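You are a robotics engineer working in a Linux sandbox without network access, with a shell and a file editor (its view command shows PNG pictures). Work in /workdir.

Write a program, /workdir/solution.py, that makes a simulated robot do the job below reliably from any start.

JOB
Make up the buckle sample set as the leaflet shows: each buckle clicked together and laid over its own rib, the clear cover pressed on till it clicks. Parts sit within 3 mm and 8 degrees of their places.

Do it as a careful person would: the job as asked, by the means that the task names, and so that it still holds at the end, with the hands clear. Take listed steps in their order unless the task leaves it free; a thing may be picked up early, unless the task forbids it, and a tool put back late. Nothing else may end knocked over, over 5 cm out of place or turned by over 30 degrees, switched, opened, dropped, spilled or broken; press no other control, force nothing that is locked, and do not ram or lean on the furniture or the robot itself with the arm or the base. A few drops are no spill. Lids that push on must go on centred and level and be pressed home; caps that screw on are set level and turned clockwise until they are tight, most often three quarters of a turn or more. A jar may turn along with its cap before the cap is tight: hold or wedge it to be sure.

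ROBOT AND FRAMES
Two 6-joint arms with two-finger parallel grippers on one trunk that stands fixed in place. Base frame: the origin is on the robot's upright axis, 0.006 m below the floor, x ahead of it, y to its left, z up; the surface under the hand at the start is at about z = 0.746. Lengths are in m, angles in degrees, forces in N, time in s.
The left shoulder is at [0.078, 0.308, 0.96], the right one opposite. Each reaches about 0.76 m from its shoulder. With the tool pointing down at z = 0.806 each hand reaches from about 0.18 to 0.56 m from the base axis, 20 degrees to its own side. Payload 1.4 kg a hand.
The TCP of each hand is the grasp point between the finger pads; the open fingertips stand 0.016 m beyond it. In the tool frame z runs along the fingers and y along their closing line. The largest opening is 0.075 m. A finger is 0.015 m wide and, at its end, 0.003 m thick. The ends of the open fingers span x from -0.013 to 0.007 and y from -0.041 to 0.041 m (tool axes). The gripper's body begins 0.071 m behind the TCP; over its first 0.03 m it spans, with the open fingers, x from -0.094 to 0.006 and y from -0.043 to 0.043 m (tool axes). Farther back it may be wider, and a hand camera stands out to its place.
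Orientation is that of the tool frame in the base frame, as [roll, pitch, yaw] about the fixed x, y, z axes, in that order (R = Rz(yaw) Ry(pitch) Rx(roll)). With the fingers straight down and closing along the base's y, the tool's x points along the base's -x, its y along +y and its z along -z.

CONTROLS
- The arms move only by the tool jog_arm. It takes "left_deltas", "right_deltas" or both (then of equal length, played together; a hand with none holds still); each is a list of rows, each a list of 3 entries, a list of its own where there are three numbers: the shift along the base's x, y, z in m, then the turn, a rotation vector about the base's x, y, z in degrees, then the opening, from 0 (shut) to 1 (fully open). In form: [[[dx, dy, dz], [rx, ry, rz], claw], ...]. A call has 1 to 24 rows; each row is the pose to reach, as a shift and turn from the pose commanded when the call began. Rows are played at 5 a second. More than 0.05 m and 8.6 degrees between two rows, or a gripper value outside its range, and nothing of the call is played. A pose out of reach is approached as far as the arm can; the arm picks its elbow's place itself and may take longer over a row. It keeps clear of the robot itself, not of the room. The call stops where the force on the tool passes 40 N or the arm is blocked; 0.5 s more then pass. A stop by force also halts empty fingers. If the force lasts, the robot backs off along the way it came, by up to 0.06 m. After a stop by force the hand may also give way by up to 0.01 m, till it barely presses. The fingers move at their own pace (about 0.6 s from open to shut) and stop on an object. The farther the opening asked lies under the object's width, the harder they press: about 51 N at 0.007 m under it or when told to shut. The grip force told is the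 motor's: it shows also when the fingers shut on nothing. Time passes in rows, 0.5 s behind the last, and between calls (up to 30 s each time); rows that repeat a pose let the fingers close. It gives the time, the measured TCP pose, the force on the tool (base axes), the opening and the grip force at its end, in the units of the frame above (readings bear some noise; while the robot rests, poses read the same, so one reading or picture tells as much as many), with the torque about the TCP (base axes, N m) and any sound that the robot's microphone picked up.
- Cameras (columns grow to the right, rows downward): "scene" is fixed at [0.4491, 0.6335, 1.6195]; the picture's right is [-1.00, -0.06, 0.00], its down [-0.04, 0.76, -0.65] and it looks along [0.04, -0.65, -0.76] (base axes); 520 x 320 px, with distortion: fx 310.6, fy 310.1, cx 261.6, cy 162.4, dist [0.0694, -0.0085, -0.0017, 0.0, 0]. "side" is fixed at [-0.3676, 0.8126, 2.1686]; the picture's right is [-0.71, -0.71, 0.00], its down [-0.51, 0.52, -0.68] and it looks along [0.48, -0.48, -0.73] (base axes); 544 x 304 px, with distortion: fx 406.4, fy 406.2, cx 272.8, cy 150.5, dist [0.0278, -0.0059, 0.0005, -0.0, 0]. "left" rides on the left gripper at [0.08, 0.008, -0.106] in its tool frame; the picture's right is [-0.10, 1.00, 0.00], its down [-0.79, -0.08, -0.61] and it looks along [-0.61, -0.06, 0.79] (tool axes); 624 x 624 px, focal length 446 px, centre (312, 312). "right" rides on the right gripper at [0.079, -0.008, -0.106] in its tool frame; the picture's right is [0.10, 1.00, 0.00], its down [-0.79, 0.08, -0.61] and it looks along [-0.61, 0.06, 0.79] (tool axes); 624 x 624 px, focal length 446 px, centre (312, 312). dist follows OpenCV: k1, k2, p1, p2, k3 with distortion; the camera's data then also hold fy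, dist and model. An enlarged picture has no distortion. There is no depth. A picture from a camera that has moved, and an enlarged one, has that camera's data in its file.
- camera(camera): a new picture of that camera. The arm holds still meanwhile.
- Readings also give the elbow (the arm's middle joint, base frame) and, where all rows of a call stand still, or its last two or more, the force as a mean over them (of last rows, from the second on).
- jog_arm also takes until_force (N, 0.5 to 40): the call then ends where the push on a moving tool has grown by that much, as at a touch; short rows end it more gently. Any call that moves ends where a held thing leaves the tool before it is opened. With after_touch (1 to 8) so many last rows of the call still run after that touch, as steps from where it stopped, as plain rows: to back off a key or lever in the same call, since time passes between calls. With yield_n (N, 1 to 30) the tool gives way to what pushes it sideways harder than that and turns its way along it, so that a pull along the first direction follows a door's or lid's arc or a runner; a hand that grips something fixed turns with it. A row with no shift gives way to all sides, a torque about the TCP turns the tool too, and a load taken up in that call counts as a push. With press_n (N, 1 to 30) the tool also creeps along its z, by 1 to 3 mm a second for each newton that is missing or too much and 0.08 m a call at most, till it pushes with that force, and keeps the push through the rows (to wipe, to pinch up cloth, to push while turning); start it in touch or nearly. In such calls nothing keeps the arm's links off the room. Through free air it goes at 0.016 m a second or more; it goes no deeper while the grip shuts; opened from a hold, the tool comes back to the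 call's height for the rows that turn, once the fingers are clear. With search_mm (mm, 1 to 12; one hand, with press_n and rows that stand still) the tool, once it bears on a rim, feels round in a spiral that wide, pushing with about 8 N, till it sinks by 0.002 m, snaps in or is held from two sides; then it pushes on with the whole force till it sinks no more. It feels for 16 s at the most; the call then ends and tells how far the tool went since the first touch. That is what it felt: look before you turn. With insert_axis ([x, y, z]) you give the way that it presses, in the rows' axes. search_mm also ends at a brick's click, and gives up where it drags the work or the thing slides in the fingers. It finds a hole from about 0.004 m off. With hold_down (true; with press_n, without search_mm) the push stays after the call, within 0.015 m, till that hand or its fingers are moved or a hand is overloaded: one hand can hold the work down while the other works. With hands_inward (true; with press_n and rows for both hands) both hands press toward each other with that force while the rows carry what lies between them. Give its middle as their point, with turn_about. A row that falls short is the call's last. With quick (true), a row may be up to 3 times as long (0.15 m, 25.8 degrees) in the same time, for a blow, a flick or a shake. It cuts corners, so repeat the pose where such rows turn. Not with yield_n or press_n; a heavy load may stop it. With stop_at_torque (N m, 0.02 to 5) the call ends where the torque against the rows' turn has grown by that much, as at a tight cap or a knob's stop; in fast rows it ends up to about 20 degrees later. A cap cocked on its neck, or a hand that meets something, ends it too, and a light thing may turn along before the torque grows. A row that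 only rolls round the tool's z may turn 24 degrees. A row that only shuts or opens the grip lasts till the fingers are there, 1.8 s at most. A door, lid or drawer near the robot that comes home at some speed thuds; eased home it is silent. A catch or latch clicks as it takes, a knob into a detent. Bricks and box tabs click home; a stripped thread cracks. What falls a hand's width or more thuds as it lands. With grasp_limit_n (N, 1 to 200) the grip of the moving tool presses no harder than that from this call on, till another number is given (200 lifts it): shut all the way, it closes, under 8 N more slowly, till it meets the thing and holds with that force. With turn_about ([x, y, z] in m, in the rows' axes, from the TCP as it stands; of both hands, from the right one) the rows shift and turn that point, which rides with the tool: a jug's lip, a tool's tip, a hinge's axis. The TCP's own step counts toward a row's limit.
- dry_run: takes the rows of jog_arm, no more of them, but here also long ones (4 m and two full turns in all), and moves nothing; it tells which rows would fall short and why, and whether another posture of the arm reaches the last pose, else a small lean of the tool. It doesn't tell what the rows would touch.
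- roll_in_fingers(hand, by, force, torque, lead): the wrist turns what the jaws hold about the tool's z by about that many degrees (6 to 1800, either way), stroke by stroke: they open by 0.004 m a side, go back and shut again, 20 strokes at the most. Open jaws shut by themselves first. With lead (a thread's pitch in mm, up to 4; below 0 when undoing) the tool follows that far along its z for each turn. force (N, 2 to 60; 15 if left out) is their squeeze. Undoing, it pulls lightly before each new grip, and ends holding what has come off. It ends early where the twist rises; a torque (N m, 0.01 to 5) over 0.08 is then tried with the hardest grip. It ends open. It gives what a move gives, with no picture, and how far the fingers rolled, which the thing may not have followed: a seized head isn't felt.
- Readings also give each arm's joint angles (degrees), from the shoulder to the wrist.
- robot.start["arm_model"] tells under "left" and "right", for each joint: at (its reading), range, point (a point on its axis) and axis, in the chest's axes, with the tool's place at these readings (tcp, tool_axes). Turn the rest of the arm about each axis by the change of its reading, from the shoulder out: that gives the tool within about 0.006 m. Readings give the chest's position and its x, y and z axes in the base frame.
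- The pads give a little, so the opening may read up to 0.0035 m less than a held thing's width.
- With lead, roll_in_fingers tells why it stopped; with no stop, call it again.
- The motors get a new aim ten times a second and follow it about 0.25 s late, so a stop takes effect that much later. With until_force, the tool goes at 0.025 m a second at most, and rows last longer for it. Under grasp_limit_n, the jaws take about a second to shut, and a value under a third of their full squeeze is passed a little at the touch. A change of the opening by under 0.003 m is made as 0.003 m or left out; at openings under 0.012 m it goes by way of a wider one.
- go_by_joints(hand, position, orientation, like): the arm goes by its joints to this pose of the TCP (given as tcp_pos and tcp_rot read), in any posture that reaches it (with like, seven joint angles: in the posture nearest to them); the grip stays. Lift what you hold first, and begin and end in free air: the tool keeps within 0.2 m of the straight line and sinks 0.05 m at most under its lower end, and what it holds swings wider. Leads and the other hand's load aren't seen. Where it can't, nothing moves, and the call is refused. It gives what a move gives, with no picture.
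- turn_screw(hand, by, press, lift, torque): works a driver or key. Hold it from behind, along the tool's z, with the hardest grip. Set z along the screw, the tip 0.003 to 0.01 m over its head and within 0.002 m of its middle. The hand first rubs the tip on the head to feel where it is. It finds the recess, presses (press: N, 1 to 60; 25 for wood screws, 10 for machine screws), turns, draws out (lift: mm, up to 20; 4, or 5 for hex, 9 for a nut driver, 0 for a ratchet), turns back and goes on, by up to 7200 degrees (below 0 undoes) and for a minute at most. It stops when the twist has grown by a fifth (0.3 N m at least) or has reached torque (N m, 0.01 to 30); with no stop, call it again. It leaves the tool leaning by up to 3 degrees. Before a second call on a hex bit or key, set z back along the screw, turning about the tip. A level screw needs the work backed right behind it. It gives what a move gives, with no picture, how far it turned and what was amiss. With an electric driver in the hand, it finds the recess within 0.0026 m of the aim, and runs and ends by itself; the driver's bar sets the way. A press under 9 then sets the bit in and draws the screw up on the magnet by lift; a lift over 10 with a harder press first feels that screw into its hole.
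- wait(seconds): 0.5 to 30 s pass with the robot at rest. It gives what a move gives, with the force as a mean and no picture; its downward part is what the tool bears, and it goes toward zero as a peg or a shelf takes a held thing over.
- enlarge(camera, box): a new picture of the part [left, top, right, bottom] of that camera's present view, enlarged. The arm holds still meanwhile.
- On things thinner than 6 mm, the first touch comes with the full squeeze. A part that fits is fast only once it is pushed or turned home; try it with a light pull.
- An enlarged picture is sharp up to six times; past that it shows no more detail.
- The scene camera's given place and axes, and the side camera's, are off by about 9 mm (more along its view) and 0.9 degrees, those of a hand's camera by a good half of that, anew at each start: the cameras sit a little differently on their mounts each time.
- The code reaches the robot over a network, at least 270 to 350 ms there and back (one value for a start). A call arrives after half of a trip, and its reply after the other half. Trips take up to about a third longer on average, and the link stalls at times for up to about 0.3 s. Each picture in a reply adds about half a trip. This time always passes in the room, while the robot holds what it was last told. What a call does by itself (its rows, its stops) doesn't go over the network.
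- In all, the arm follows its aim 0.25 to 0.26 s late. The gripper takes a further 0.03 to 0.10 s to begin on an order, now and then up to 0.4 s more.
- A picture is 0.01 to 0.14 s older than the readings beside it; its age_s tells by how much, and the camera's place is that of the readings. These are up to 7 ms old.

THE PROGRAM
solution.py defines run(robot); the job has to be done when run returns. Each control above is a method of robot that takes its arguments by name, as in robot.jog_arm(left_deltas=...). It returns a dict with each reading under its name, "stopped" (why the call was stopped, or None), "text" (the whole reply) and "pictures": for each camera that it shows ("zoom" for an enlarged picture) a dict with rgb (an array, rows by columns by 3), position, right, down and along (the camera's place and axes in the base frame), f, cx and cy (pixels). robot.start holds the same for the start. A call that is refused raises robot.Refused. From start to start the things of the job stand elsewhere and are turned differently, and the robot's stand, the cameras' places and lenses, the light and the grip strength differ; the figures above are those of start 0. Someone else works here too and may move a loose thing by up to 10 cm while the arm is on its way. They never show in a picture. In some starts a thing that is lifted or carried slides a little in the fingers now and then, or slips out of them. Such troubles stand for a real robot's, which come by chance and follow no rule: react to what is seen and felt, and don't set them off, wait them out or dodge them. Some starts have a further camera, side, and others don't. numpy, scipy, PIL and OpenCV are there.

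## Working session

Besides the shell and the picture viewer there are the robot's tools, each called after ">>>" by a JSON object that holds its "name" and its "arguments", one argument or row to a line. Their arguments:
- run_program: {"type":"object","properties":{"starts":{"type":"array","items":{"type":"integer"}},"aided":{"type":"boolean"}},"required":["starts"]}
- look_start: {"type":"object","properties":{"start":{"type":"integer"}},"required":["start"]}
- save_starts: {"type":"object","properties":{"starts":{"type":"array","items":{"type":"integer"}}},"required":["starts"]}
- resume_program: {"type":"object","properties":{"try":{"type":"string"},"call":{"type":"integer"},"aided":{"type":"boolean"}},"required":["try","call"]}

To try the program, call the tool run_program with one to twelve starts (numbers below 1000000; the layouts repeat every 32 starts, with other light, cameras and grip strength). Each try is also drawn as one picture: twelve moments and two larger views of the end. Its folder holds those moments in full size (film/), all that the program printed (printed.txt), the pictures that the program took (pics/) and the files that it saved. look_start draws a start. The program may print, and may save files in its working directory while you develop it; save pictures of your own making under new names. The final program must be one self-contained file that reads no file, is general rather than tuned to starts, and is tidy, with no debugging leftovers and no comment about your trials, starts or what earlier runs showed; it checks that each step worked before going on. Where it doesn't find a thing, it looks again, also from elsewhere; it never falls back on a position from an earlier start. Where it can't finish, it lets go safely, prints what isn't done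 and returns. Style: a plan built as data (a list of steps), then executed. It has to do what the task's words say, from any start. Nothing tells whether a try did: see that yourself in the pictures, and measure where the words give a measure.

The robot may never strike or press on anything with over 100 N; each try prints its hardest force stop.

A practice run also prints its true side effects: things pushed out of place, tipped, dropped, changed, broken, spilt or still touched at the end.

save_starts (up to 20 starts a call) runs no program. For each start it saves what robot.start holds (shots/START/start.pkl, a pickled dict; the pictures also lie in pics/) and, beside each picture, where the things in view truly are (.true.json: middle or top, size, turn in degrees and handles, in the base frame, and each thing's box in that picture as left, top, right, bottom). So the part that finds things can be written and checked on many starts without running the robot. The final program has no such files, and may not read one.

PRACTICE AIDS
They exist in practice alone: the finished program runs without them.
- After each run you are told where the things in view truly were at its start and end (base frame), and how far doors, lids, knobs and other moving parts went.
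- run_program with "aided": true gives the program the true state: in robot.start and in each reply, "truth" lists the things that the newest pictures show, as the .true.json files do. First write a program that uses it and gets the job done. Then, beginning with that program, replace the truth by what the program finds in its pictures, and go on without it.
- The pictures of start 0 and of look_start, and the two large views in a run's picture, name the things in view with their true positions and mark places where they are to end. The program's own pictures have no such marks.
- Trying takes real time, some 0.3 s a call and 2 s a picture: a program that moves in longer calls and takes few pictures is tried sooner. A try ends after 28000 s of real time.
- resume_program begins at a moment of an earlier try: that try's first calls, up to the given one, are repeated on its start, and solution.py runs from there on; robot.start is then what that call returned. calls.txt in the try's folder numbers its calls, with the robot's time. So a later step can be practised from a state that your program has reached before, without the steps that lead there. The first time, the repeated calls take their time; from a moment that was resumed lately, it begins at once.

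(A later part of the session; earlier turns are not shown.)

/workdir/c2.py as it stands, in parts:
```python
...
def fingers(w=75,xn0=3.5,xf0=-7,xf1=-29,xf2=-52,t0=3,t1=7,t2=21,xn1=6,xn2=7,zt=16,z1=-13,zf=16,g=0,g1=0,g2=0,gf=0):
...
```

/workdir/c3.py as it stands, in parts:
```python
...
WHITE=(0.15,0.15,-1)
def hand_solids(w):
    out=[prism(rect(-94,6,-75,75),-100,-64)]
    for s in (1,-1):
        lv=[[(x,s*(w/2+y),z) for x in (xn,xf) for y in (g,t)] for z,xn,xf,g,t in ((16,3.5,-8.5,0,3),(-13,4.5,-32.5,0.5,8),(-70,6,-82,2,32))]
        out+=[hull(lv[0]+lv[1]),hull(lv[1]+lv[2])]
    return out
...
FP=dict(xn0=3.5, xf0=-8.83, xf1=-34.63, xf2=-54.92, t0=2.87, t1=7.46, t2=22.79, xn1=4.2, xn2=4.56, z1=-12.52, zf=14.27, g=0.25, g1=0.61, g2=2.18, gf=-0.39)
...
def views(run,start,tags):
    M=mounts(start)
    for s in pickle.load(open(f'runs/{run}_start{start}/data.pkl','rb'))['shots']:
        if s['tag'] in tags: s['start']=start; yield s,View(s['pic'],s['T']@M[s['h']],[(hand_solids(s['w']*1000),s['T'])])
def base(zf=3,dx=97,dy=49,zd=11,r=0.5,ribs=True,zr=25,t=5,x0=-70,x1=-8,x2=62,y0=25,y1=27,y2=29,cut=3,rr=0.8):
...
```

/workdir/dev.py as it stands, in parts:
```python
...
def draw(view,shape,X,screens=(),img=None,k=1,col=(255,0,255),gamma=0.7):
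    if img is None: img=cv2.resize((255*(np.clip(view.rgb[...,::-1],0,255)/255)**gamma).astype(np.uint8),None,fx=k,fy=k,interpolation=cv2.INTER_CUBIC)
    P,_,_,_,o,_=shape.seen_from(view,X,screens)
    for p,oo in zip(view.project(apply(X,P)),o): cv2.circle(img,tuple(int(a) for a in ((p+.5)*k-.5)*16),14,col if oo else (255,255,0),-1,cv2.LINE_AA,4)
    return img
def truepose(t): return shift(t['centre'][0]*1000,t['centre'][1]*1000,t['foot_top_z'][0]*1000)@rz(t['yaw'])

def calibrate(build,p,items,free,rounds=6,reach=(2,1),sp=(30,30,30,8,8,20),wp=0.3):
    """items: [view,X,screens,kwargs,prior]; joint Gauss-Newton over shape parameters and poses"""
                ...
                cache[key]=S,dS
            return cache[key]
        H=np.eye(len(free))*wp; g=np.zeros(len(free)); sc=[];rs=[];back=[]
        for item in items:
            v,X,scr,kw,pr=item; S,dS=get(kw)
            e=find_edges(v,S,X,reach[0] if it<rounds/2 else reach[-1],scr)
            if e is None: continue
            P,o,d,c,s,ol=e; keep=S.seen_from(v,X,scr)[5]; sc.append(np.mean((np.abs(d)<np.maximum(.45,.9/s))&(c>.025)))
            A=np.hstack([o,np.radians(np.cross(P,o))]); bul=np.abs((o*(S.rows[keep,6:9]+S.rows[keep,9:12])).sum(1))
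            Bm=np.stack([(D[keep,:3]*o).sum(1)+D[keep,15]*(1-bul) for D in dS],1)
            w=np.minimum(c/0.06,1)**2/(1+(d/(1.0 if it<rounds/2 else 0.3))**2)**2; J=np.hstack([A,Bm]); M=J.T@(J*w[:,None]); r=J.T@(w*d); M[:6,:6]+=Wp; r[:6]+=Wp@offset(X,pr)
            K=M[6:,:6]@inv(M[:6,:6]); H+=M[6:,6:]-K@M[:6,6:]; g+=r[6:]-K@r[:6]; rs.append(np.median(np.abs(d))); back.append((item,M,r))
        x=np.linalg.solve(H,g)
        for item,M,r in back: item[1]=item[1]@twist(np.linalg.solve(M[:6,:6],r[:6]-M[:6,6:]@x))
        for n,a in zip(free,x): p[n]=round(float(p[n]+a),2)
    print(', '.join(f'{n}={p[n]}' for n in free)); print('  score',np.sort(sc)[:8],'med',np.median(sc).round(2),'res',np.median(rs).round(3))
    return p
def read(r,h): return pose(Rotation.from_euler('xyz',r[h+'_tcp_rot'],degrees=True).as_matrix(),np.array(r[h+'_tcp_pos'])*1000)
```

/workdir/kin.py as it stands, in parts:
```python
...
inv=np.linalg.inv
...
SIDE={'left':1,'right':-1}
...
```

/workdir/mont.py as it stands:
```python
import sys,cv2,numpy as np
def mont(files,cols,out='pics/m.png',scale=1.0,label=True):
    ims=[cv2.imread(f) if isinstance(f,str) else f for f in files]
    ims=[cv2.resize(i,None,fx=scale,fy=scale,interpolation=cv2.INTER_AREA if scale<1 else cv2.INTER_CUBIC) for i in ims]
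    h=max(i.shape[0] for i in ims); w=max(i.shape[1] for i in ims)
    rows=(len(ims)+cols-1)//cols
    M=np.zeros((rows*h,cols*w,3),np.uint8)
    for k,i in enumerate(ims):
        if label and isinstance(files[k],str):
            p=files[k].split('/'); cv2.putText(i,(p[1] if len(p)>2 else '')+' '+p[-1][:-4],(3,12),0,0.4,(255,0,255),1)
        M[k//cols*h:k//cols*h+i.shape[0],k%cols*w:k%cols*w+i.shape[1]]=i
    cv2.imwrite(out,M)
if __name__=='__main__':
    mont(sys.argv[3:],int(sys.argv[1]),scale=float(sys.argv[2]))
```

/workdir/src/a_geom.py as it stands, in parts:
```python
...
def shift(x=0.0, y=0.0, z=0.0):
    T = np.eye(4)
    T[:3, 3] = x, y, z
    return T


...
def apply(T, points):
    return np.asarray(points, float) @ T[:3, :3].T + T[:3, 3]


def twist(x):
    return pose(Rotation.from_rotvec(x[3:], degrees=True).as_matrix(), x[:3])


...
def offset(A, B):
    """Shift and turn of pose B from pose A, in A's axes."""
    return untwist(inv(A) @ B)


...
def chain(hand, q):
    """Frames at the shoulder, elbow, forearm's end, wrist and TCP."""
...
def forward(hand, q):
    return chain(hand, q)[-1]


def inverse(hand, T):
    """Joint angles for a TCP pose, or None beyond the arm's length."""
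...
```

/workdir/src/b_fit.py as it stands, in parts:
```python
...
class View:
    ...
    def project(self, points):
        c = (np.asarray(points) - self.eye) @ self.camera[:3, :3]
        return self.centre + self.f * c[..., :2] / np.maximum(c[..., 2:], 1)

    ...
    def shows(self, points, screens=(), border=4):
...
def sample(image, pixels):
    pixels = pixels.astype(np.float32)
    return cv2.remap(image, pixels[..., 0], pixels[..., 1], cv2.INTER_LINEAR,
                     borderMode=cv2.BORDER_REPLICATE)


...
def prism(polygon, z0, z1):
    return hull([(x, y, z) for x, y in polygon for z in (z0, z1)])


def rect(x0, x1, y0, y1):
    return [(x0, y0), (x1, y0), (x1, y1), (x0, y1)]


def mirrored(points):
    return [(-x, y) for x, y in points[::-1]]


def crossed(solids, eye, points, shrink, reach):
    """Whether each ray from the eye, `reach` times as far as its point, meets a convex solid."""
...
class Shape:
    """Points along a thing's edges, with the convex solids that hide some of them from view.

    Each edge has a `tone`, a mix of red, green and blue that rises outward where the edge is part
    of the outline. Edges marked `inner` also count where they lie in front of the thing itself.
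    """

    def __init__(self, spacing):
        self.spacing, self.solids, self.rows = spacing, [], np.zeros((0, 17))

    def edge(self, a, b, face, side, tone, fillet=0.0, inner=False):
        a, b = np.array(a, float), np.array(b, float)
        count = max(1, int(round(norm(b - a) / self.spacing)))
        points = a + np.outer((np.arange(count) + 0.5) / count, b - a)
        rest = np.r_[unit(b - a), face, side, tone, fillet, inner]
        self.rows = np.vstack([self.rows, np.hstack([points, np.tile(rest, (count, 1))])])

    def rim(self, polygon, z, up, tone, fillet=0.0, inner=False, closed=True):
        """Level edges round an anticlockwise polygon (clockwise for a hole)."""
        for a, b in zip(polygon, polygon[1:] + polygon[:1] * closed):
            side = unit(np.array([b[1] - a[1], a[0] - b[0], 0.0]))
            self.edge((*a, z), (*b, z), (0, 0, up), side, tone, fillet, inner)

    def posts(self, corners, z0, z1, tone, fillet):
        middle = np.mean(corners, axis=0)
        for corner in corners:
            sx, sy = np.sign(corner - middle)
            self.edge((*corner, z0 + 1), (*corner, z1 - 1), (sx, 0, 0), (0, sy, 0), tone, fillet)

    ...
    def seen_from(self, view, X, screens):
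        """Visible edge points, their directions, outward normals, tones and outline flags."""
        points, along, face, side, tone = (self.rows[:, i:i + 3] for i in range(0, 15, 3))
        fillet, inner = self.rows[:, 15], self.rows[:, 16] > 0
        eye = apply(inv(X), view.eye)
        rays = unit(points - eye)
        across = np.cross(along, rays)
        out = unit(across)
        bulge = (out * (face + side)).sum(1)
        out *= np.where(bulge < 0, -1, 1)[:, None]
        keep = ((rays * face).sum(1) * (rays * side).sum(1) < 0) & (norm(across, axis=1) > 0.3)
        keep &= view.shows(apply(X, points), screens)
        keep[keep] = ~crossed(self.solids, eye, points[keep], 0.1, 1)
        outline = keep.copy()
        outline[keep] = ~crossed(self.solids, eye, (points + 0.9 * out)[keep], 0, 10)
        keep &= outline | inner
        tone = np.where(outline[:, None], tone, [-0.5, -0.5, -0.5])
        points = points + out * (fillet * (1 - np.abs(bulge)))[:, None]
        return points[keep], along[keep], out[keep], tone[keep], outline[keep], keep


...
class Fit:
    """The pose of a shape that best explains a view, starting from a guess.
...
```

View /workdir/pics/m.png

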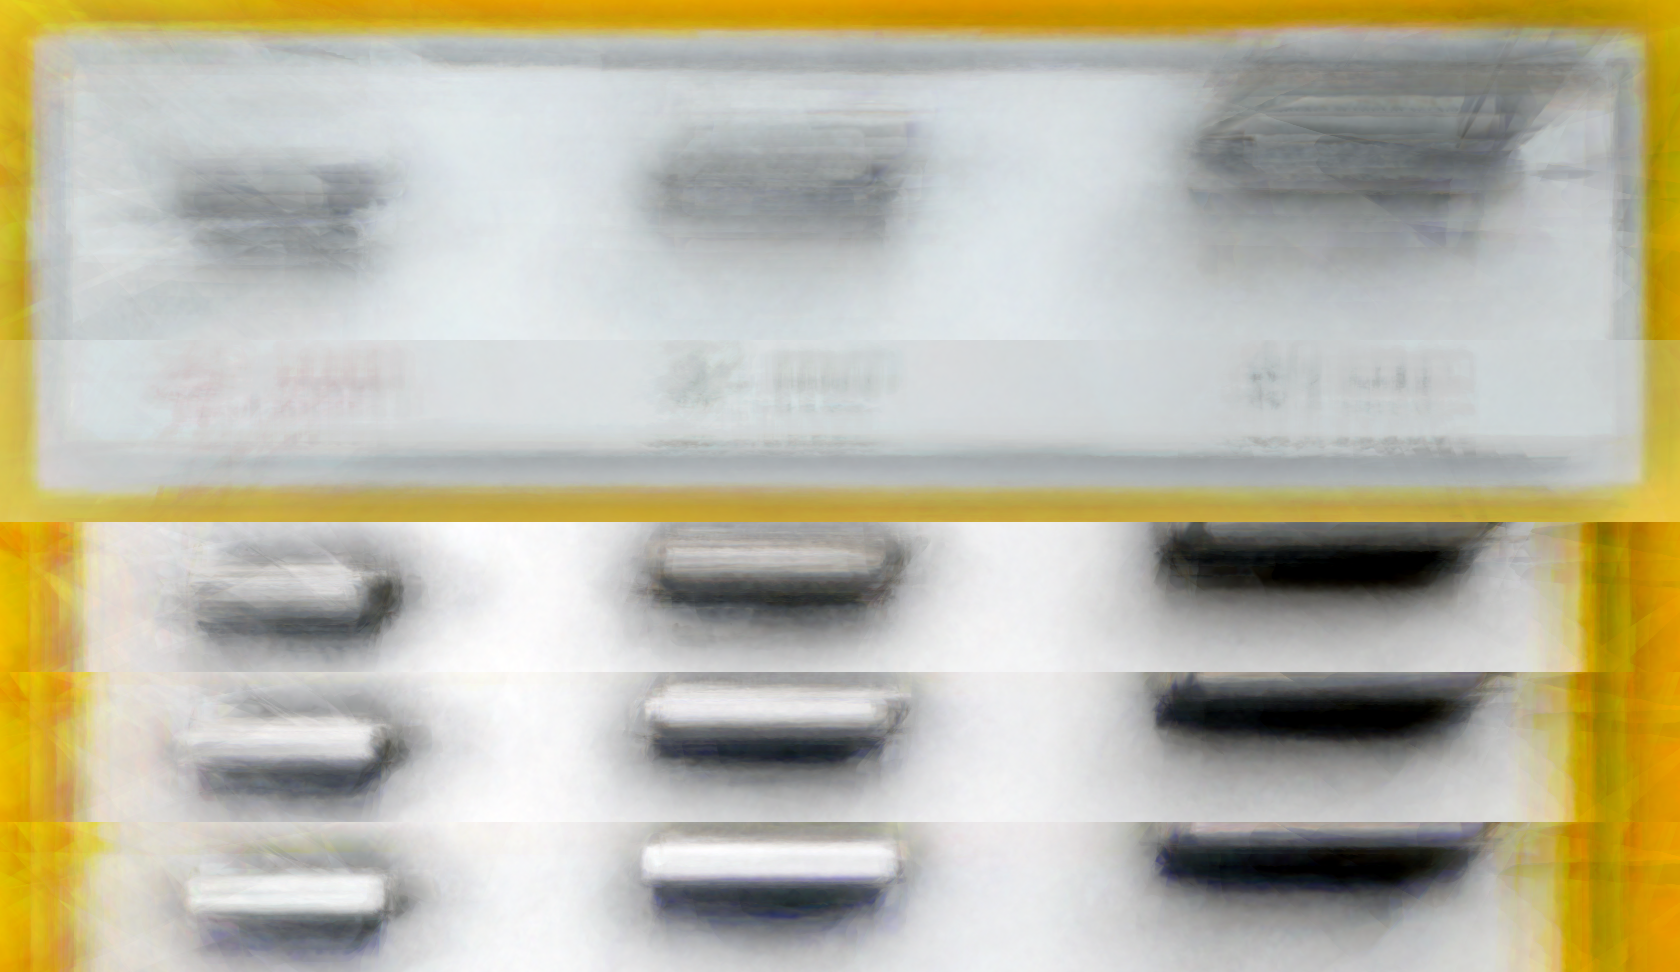

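```bash
cd /workdir; sed -i 's/^FP=.*/FP=dict(xn0=5.26, xf0=-7.15, xf1=-33.23, xf2=-53.66, t0=2.83, t1=7.38, t2=23.02, xn1=5.83, xn2=6.18, z1=-11.75, zf=14.54, g1=0.76, g2=2.37, gf=-0.29,g=0.25)/; s/(16,3.5,-8.5,0,3),(-13,4.5,-32.5,0.5,8),(-70,6,-82,2,32)/(16,5.3,-7,0,3),(-12,6,-30,0.5,7.6),(-70,6,-84,2,32)/' c3.py
cat > c4.py <<'E'
from c3 import *
ims=[]
for s,v in list(views('005',1,['rib']))[:12]:
    ims.append((255*(v.rgb[...,::-1]/255)**1.5).astype(np.uint8))
items=[]
for start in (1,3):
    for s,v in views('005',start,['base']):
        X=truepose(s['truth']['grey sample base']); F=Fit(v,base(),X,(20,20,10,4,4,5),(30,20,12,8,5,3,2)); items.append([v,F.pose,(),{},X])
p=calibrate(base,dict(zd=11),items,['zd'],reach=(3,1),rounds=8)
mont.mont([ims[i] for i in (1,3,5)]+[draw(items[i][0],base(**p),items[i][1],gamma=1.5) for i in (0,3,9)],3)
E
python3 c4.py
```

```text
zd=11.43
  score [0.65 0.77 0.81 0.81 0.83 0.83 0.85 0.86] med 0.95 res 0.042
```

View /workdir/pics/m.png

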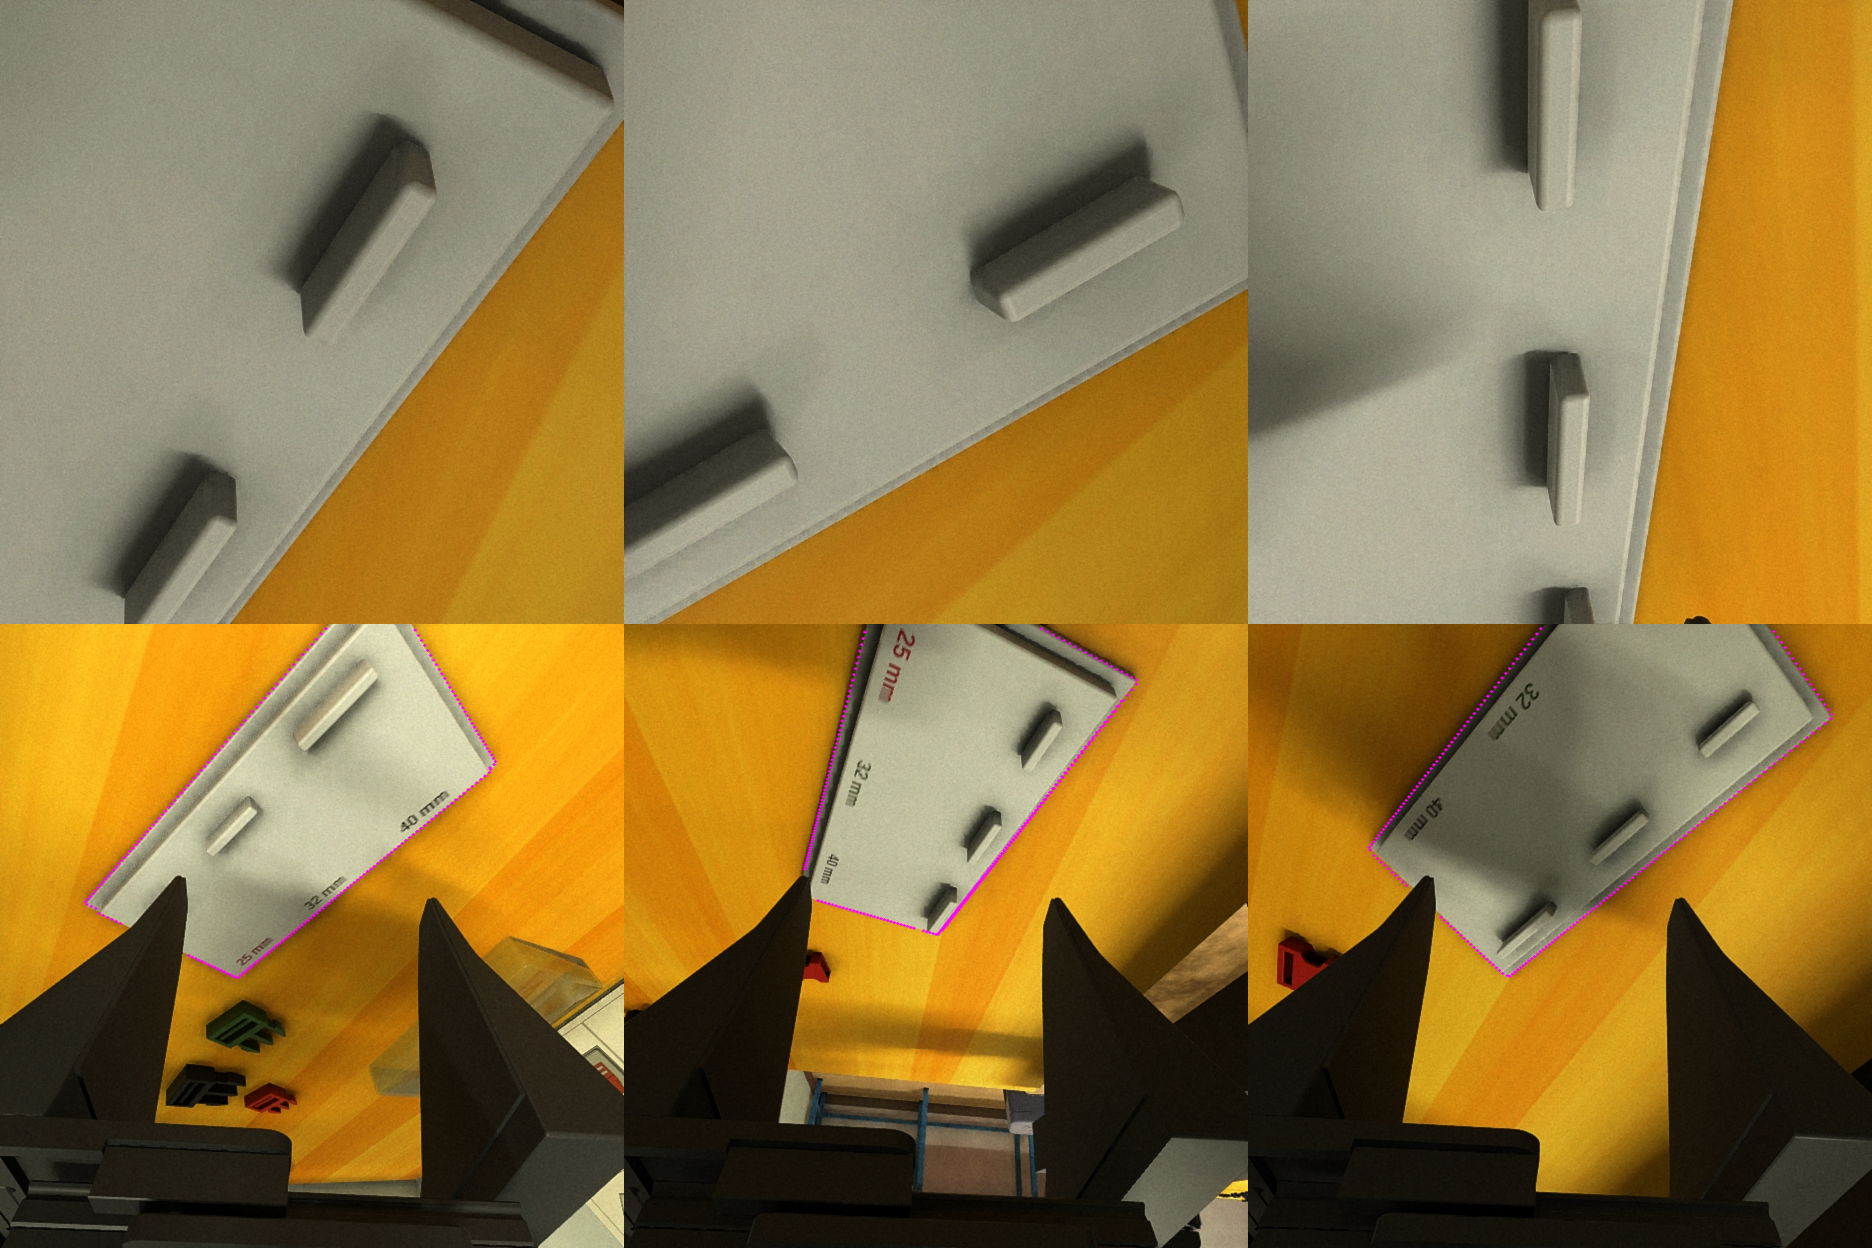

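```bash
cd /workdir; python3 - <<'E'
s=open('src/b_fit.py').read()
s=s.replace('''    of the outline. Edges marked `inner` also count where they lie in front of the thing itself.
''','''    of the outline. With `inner` 1 an edge also counts where it hides more of the thing itself,
    with 2 also where it is only a crease; there the picture darkens outward.
''')
s=s.replace("inner=False","inner=0")
s=s.replace("fillet, inner = self.rows[:, 15], self.rows[:, 16] > 0","fillet, inner = self.rows[:, 15], self.rows[:, 16]")
a=s.index("        bulge = (out"); b=s.index("        return points[keep], along")
s=s[:a]+'''        crease = (rays * face).sum(1) * (rays * side).sum(1) > 0
        outward = side + face * np.where(crease, -1, 1)[:, None]
        out *= np.where((out * outward).sum(1) < 0, -1, 1)[:, None]
        keep = (~crease | (inner > 1)) & (norm(across, axis=1) > 0.3)
        keep &= view.shows(apply(X, points), screens)
        keep[keep] = ~crossed(self.solids, eye, points[keep], 0.1, 1)
        outline = keep & ~crease
        outline[outline] = ~crossed(self.solids, eye, (points + 0.9 * out)[outline], 0, 10)
        keep &= outline | (inner > 0)
        tone = np.where(outline[:, None], tone, -0.5)
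        rounding = np.where(crease, 0, fillet * (1 - (out * outward).sum(1)))
        points = points + out * rounding[:, None] - (0.3 * fillet * crease)[:, None] * (face + side)
'''+s[b:]
open('src/b_fit.py','w').write(s)
s=open('dev.py').read()
s=s.replace("bul=np.abs((o*(S.rows[keep,6:9]+S.rows[keep,9:12])).sum(1))","bul=(o*(S.rows[keep,6:9]+S.rows[keep,9:12])).sum(1); ry_=P-apply(inv(X),v.eye); bul=np.where((ry_*S.rows[keep,6:9]).sum(1)*(ry_*S.rows[keep,9:12]).sum(1)>0,1+.3*bul,bul)")
open('dev.py','w').write(s)
E
cat > c4.py <<'E'
from c3 import *
def base(zf=3,fy=54,dx=97,dy=49,zd=11.4,r=0.8,rf=0.5,z0=25,z1=25,z2=25,t=5,x0=-69,x1=-8.5,x2=60,y0=28,y1=32,y2=37,cut=1,rr=0.8):
    S=Shape(2.5)
    S.rim(rect(-102,102,-fy,fy),zf,1,WHITE,rf); S.rim(rect(-dx,dx,-dy,dy),zd,1,WHITE,r,2)
    S.solids=[prism(rect(-102,102,-fy,fy),zf-0.3,zf),prism(rect(-dx,dx,-dy,dy),zf-0.3,zd)]
    S.rim(rect(-102,102,-fy,fy),zf-0.3,-1,WHITE,0)
    S.spacing=1.5
    for x,y,w,zr in ((x0,y0,25,z0),(x1,y1,32,z1),(x2,y2,40,z2)):
        R=rect(x-(w-cut)/2,x+(w-cut)/2,y-t/2,y+t/2); S.solids.append(prism(R,zd-1,zr)); S.rim(R,zr,1,WHITE,rr,2)
    return S
def ink(v,X,x0,y0,z):
    x,y=np.meshgrid(np.arange(-20,20,.2)+x0,np.arange(-5.6,5.7,.2)+y0)
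    if not v.shows(apply(X,[(x0+a,y0+b,z) for a in np.linspace(-20,20,15) for b in (-5.5,0,5.5)])).all(): return None
    g=cv2.GaussianBlur(sample(v.rgb,v.project(apply(X,np.dstack([x,y,0*x+z]))))[...,1:].mean(2),(0,0),1)
    k=np.maximum(1-g/cv2.blur(cv2.morphologyEx(g,cv2.MORPH_CLOSE,np.ones((37,9))),(9,9))-0.07,0)
    return np.array([(k*x).sum()/k.sum(),(k*y).sum()/k.sum(),z]),k.mean()
if __name__=='__main__':
  items=[];meta=[]
  for start in (1,3):
    for s,v in views('005',start,['base','rib']):
        X=truepose(s['truth']['grey sample base'])
        if s['tag']=='base':
            import c3
            F=Fit(v,c3.base(),X,(20,20,10,4,4,5),(30,20,12,8,5,3,2)); F=Fit(v,base(),F.pose,(20,20,10,4,4,5),(2,1))
        items.append([v,F.pose,(),{},X if s['tag']=='base' else F.pose]); meta.append(s)
  import inspect
  p={k:a.default for k,a in inspect.signature(base).parameters.items()}
  p=calibrate(base,p,items,[k for k in p if k not in ('zf','rf')],reach=(2,1),rounds=12,sp=(10,10,10,4,4,4))
  q=calibrate(base,p,[list(i) for i,m in zip(items,meta) if m['tag']=='rib'],['t','cut','rr'],reach=(1,1),rounds=6,sp=(.1,.1,.1,.04,.04,.04))
  for x0 in (p['x0'],p['x1'],p['x2']):
    A=[];b=[];ks=[]
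    for (v,X,*_),m in zip(items,meta):
        c=ink(v,X,x0,-41,p['zd'])
        if c is None or m['tag']!='base': continue
        c,k=c; ks.append(k); d=c-apply(inv(X),v.eye); d=d/d[2]; A+=[[1,0,-d[0]],[0,1,-d[1]]]; b+=list(c[:2])
    x=np.linalg.lstsq(A,b,rcond=None)[0]; r=(np.array(A)@x-b).reshape(-1,2); print(x,r.std(0),np.abs(r).max(0),len(r),np.percentile(ks,[0,50,100]).round(3).tolist())
  pickle.dump([(m['start'],m['h'],m['T'],m['cmd'],i[1],i[4]) for m,i in zip(meta,items) if m['tag']=='base'],open('basefits.pkl','wb'))
E
python3 c4.py
cat > c5.py <<'E'
from dev import *
from scipy.optimize import least_squares
D=pickle.load(open('basefits.pkl','rb'))
def grav(h,q):
    def U(q):
        A,B,C,W,T=chain(h,q); return 1.2*B[2,3]+1.0*C[2,3]+1.0*apply(W,[0,0,40])[2]
    return np.array([(U(q+e*.01)-U(q))/.01*57.3*9.81/1000 for e in np.eye(6)])
for st in (1,3):
  for h in SIDE:
    L=[d for d in D if d[0]==st and d[1]==h]; Q=[inverse(h,d[2]) for d in L]; G=[grav(h,q) for q in Q]; SG=[np.zeros(6)]+[np.sign(b-a) for a,b in zip(Q,Q[1:])]
    for mode in (0,1,2,3):
        def res(x,raw=False):
            r=np.array([offset(d[5]@twist(x[:6]),forward(h,q+x[6:12]*(mode>0)-x[12:18]*g*(mode>1)-x[18:24]*s*(mode>2))@inv(d[2])@d[4]) for d,q,g,s in zip(L,Q,G,SG)])
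            return r if raw else np.r_[(r*[1,1,1,3,3,3]).ravel(),x[6:]*0.05,x[:6]*[1,1,1,20,20,1]*(mode>0)]
        x=least_squares(res,np.zeros(24),loss='soft_l1').x
        print(st,h,mode,np.sqrt((res(x,True)**2).mean(0)),*([x[6:12],x[13:17],x[18:]] if mode==3 else []))
E
python3 c5.py
```

```text
fy=53.99, dx=95.75, dy=47.66, zd=10.59, r=-0.06, z0=20.57, z1=21.62, z2=23.73, t=4.77, x0=-69.11, x1=-8.59, x2=60.45, y0=27.94, y1=31.92, y2=36.93, cut=0.7, rr=0.19
  score [0.54 0.64 0.68 0.71 0.79 0.8  0.81 0.81] med 0.95 res 0.06
t=4.54, cut=0.83, rr=-0.26
  score [0.73 0.79 0.79 0.85 0.85 0.86 0.9  0.92] med 0.96 res 0.104
[-68.9  -39.49   0.13] [1.42 1.01] [7.01 6.12] 49 [0.018, 0.049, 0.066]
[ -8.46 -39.51   0.35] [1.18 0.76] [7.1  6.12] 87 [0.02, 0.046, 0.06]
[ 60.32 -39.43   0.75] [0.91 0.83] [3.9  6.38] 72 [0.029, 0.053, 0.078]
1 left 0 [1.43 1.71 1.2  2.76 0.43 0.17]
1 left 1 [1.04 1.43 1.36 2.76 0.45 0.18]
1 left 2 [0.99 1.49 1.34 2.77 0.47 0.17]
1 left 3 [0.59 1.38 1.14 2.81 0.43 0.13] [0.16 1.2  1.32 0.23 1.01 0.61] [-0.06 -0.23  0.46 -1.37] [0.13 0.13 0.27 0.3  0.2  0.08]
1 right 0 [1.61 3.06 3.91 1.03 0.36 0.35]
1 right 1 [0.88 0.7  0.66 0.4  0.26 0.15]
1 right 2 [0.82 0.66 0.45 0.3  0.2  0.15]
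1 right 3 [0.48 0.53 0.47 0.25 0.15 0.07] [ 0.27 -2.99  1.08 -3.7   2.15 -1.88] [0.16 0.26 0.56 3.18] [0.13 0.12 0.16 0.25 0.13 0.04]
3 left 0 [1.25 1.78 0.93 0.35 0.38 0.22]
3 left 1 [0.96 1.28 0.82 0.37 0.38 0.21]
3 left 2 [0.99 1.26 0.83 0.33 0.34 0.21]
3 left 3 [0.73 0.65 0.51 0.27 0.34 0.14] [-0.5  -0.03 -1.66 -0.57  1.51  0.94] [0.03 0.39 1.19 0.95] [0.21 0.16 0.06 0.08 0.15 0.06]
3 right 0 [1.76 2.69 2.39 0.94 0.61 0.25]
3 right 1 [1.   0.73 0.74 0.35 0.21 0.17]
3 right 2 [1.1  0.84 0.67 0.24 0.21 0.16]
3 right 3 [0.42 0.4  0.42 0.17 0.14 0.09] [-0.54  0.66  0.55  1.65 -1.46  3.46] [-0.01 -0.17  0.46  0.58] [0.22 0.15 0.08 0.2  0.12 0.1 ]
```

```bash
cd /workdir
cat > c6.py <<'E'
from c3 import *
import c4,inspect
TONE=dict(red=(-0.3,1,0),green=(1,-0.3,0),black=(0.5,0.5,-0.3))
DIM=dict(red=(25,12,40),green=(32,13,44),black=(40,15,49))
def housing(c,W,H,L,a,b,d,ca,cb,s0,s1,sw,r=0.6):
    S=Shape(1.2); t=TONE[c]; e=W/2; n=e-d
    side=[(e,0),(e,a),(n+.7,a+ca-.5),(n,a+ca+1.5),(n,b-cb-1.5),(n+.9,b-cb+.7),(e,b),(e,L)]
    out=side+mirrored(side)
    S.rim(out,H,1,t,r); S.rim(out,0,-1,t,r); S.posts(rect(-e,e,0,L),0,H,t,r)
    S.rim(rect(-sw/2,sw/2,L-s0,L-s1)[::-1],H,1,t,0.3,1)
    S.solids=[prism(p+mirrored(p),0,H) for p in (side[:3],[(n,a),(n,b)],side[5:7]+[(e,L-s0)],[(e,L-s1),(e,L)])]+[prism(rect(s*sw/2,s*e,b,L),0,H) for s in (1,-1)]
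    return S
def tongue(c,W,H,L,B,zp,po,pi,bo,by,ky,kx,to,ti,m,my,w0,w1,r=0.8):
    S=Shape(1.2); t=TONE[c]; e=W/2
    S.box(rect(-e,e,-B,0),0,H,t,r); S.rim(rect(-e+4,e-4,-B+w0,-w1)[::-1],H,1,t,0.5,1)
    pr=[(e-po,0),(e-po,by),(e-bo,by),(e-kx,ky),(e-to,L-.7),(e-ti,L-1),(e-pi,by),(e-pi,0)]
    mid=[(m,0),(m,L-my),(1,L)]; mid+=mirrored(mid)
    S.solids=[prism(rect(-e,e,-B,0),0,H)]
    for p in (pr,mirrored(pr),mid):
        S.rim(p,H-zp,1,t,0.2,closed=False); S.rim(p,zp,-1,t,0.2,closed=False)
    for p in (pr[2:7],rect(e-pi,e-po,-1,by+1)): S.solids+=[prism(p,zp,H-zp),prism(mirrored(p),zp,H-zp)]
    S.solids.append(prism(mid,zp,H-zp))
    return S
def cover(cx=99.5,cy=51.5,h=32,r=2,kx=23,ky=7,k0=32,k1=47,kr=1.5,ox=0,oy=0):
    S=Shape(3); S.box(rect(-cx,cx,-cy,cy),0,h,(0.3,0.3,-1),r)
    return S if S.solids.append(prism(rect(-cx,cx,-cy,cy),0,h)) else S
def knob(kx=23,ky=7,k0=32,k1=47,kr=1.5,ox=0,oy=0):
    S=Shape(1); R=rect(-kx+ox,kx+ox,-ky+oy,ky+oy); S.box(R,k0,k1,(1,0,-0.3),kr); S.solids=[prism(R,k0,k1)]; return S
def init(v,S,X):
    return max((Fit(v,S,X@shift(a,b),(20,20,8,3,3,5),(12,8,5,3,2,1),prior=X) for a in (-12,0,12) for b in (-12,0,12)),key=lambda f:f.score)
if __name__=='__main__':
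  items=[]
  bp=dict(zf=4,dx=95.75,dy=47.7,zd=11.6,r=0,z0=21.6,z1=22.6,z2=24.7,t=4.7,x0=-69.1,x1=-8.6,x2=60.45,y0=27.95,y1=31.95,y2=36.95,cut=.7,rr=.1)
  B=c4.base(**bp)
  for st in (1,3):
    for s,v in views('005',st,['base']):
        X=truepose(s['truth']['grey sample base']); F=init(v,B,X)
        if F.score>0.85: items.append([v,F.pose,(),{},X])
  bp=calibrate(c4.base,bp,items,[k for k in bp if k not in('zf','r','rr')],reach=(1,1)); print(len(items))
  for x0 in (bp['x0'],bp['x1'],bp['x2']):
    A=[];b=[]
    for v,X,*_ in items:
        c=c4.ink(v,X,x0,-39.7,bp['zd'])
        if c is None: continue
        c,k=c; d=c-apply(inv(X),v.eye); d=d/d[2]; A+=[[1,0,-d[0]],[0,1,-d[1]]]; b+=list(c[:2])
    x=np.linalg.lstsq(A,b,rcond=None)[0]; r=(np.array(A)@x-b).reshape(-1,2); print(x,r.std(0),np.median(np.abs(r),0),np.abs(r).max(0),len(r))
  ims=[]
  for kind in ('housing','tongue'):
    for c,(w,H,L) in DIM.items():
        name=f'{c} buckle {kind}'; k=(L-40)/9
        if kind=='housing': f=housing; p=dict(W=w+9,H=H,L=L,a=7.8+2.7*k,b=L-14.8,d=6,ca=3+1.2*k,cb=4+1.3*k,s0=11.1,s1=4.5,sw=w+1,r=.6)
        else: f=tongue; p=dict(W=w+9,H=H,L=L-15.6,B=25.6,zp=2.5,po=3.4,pi=6.4,bo=1.1,by=9+3*k,ky=14.4+5*k,kx=1.45,to=5.2,ti=7.2,m=2.5,my=4,w0=4.7,w1=6.4,r=.8)
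        items=[]
        for s,v in views('008',7,[name]):
            X=truepose(s['truth'][name])@shift(y=-L/2 if kind=='housing' else 25.6-(L+10)/2); F=init(v,f(c,**p),X)
            if F.score>.5: items.append([v,F.pose,(),dict(c=c),X])
        print(name,len(items)); p=calibrate(f,p,items,[k for k in p if k not in ('W',)],reach=(1.5,.7),sp=(15,15,10,3,3,4)); ims.append(draw(items[0][0],f(c,**p),items[0][1]))
  items=[]
  for s,v in views('008',7,['clear sample cover','full clear sample cover']):
    if v.f>1000: continue
    X=truepose(s['truth']['clear sample cover']); items.append([v,init(v,cover(),X).pose,(),{},X])
  p=calibrate(cover,dict(cy=51.5,h=32,r=2),items,['cy','h','r'],reach=(3,1),rounds=10,sp=(15,15,10,3,3,4))
  it2=[[v,X,(),{},X] for v,X,*_ in items]
  p2=calibrate(knob,dict(kx=23,ky=7,k0=32,k1=47,kr=1.5,ox=0,oy=0),it2,['kx','ky','k0','k1','kr','ox','oy'],reach=(4,1),rounds=10,sp=[.002]*6)
  for i in (0,2): ims.append(draw(items[i][0],knob(**p2),items[i][1],img=draw(items[i][0],cover(**p),items[i][1])))
  mont.mont(ims,4,scale=0.75)
E
time python3 c6.py
```

```text
dx=95.76, dy=47.68, zd=11.62, z0=21.54, z1=22.61, z2=24.72, t=4.74, x0=-69.09, x1=-8.6, x2=60.45, y0=27.96, y1=31.94, y2=36.93, cut=0.72
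  score [0.86 0.87 0.89 0.89 0.9  0.91 0.91 0.91] med 0.96 res 0.064
71
[-69.14 -39.24   0.67] [0.74 0.25] [0.46 0.2 ] [2.64 0.44] 43
[ -8.8  -39.32   0.72] [0.69 0.23] [0.47 0.18] [2.26 0.43] 70
[ 59.9  -39.26   0.87] [0.37 0.21] [0.23 0.16] [1.56 0.48] 57
red buckle housing 5
H=12.28, L=40.15, a=7.85, b=25.32, d=6.03, ca=3.38, cb=4.6, s0=11.25, s1=4.95, sw=26.28, r=0.96
  score [1. 1. 1. 1. 1.] med 1.0 res 0.016
green buckle housing 5
H=13.4, L=43.92, a=9.26, b=28.94, d=6.0, ca=3.54, cb=4.7, s0=11.39, s1=4.5, sw=33.47, r=1.13
  score [0.77 0.89 0.99 0.99 0.99] med 0.99 res 0.027
black buckle housing 5
H=15.31, L=49.08, a=10.86, b=34.07, d=5.98, ca=4.11, cb=5.45, s0=11.19, s1=4.79, sw=41.12, r=1.17
  score [0.85 0.88 0.93 1.   1.  ] med 0.93 res 0.023
red buckle tongue 5
H=11.55, L=24.83, B=25.87, zp=2.43, po=3.39, pi=6.0, bo=0.93, by=9.54, ky=15.27, kx=1.39, to=5.17, ti=7.28, m=2.3, my=4.07, w0=5.0, w1=6.71, r=0.28
  score [0.91 0.96 0.96 0.99 0.99] med 0.96 res 0.041
green buckle tongue 5
H=13.07, L=28.49, B=25.73, zp=2.94, po=3.32, pi=6.4, bo=0.96, by=10.86, ky=17.37, kx=1.34, to=5.1, ti=7.62, m=2.48, my=4.11, w0=3.49, w1=6.67, r=0.86
  score [0.76 0.83 0.83 0.85 0.87] med 0.83 res 0.063
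black buckle tongue 5
H=14.74, L=33.63, B=25.77, zp=2.62, po=3.33, pi=6.22, bo=0.97, by=12.71, ky=20.79, kx=1.31, to=5.16, ti=7.46, m=2.43, my=4.03, w0=4.87, w1=6.78, r=0.55
  score [0.86 0.94 0.95 0.98 1.  ] med 0.95 res 0.019
cy=51.17, h=34.03, r=0.91
  score [0.77 0.81 0.83 0.85 0.85 0.85 0.9  0.9 ] med 0.87 res 0.072
kx=23.88, ky=6.51, k0=34.22, k1=49.54, kr=0.38, ox=0.16, oy=0.01
  score [0.02 0.07 0.41 0.53 0.53 0.64 0.82 0.86] med 0.73 res 0.265
real	0m42.703s
user	0m41.823s
sys	0m0.455s
```

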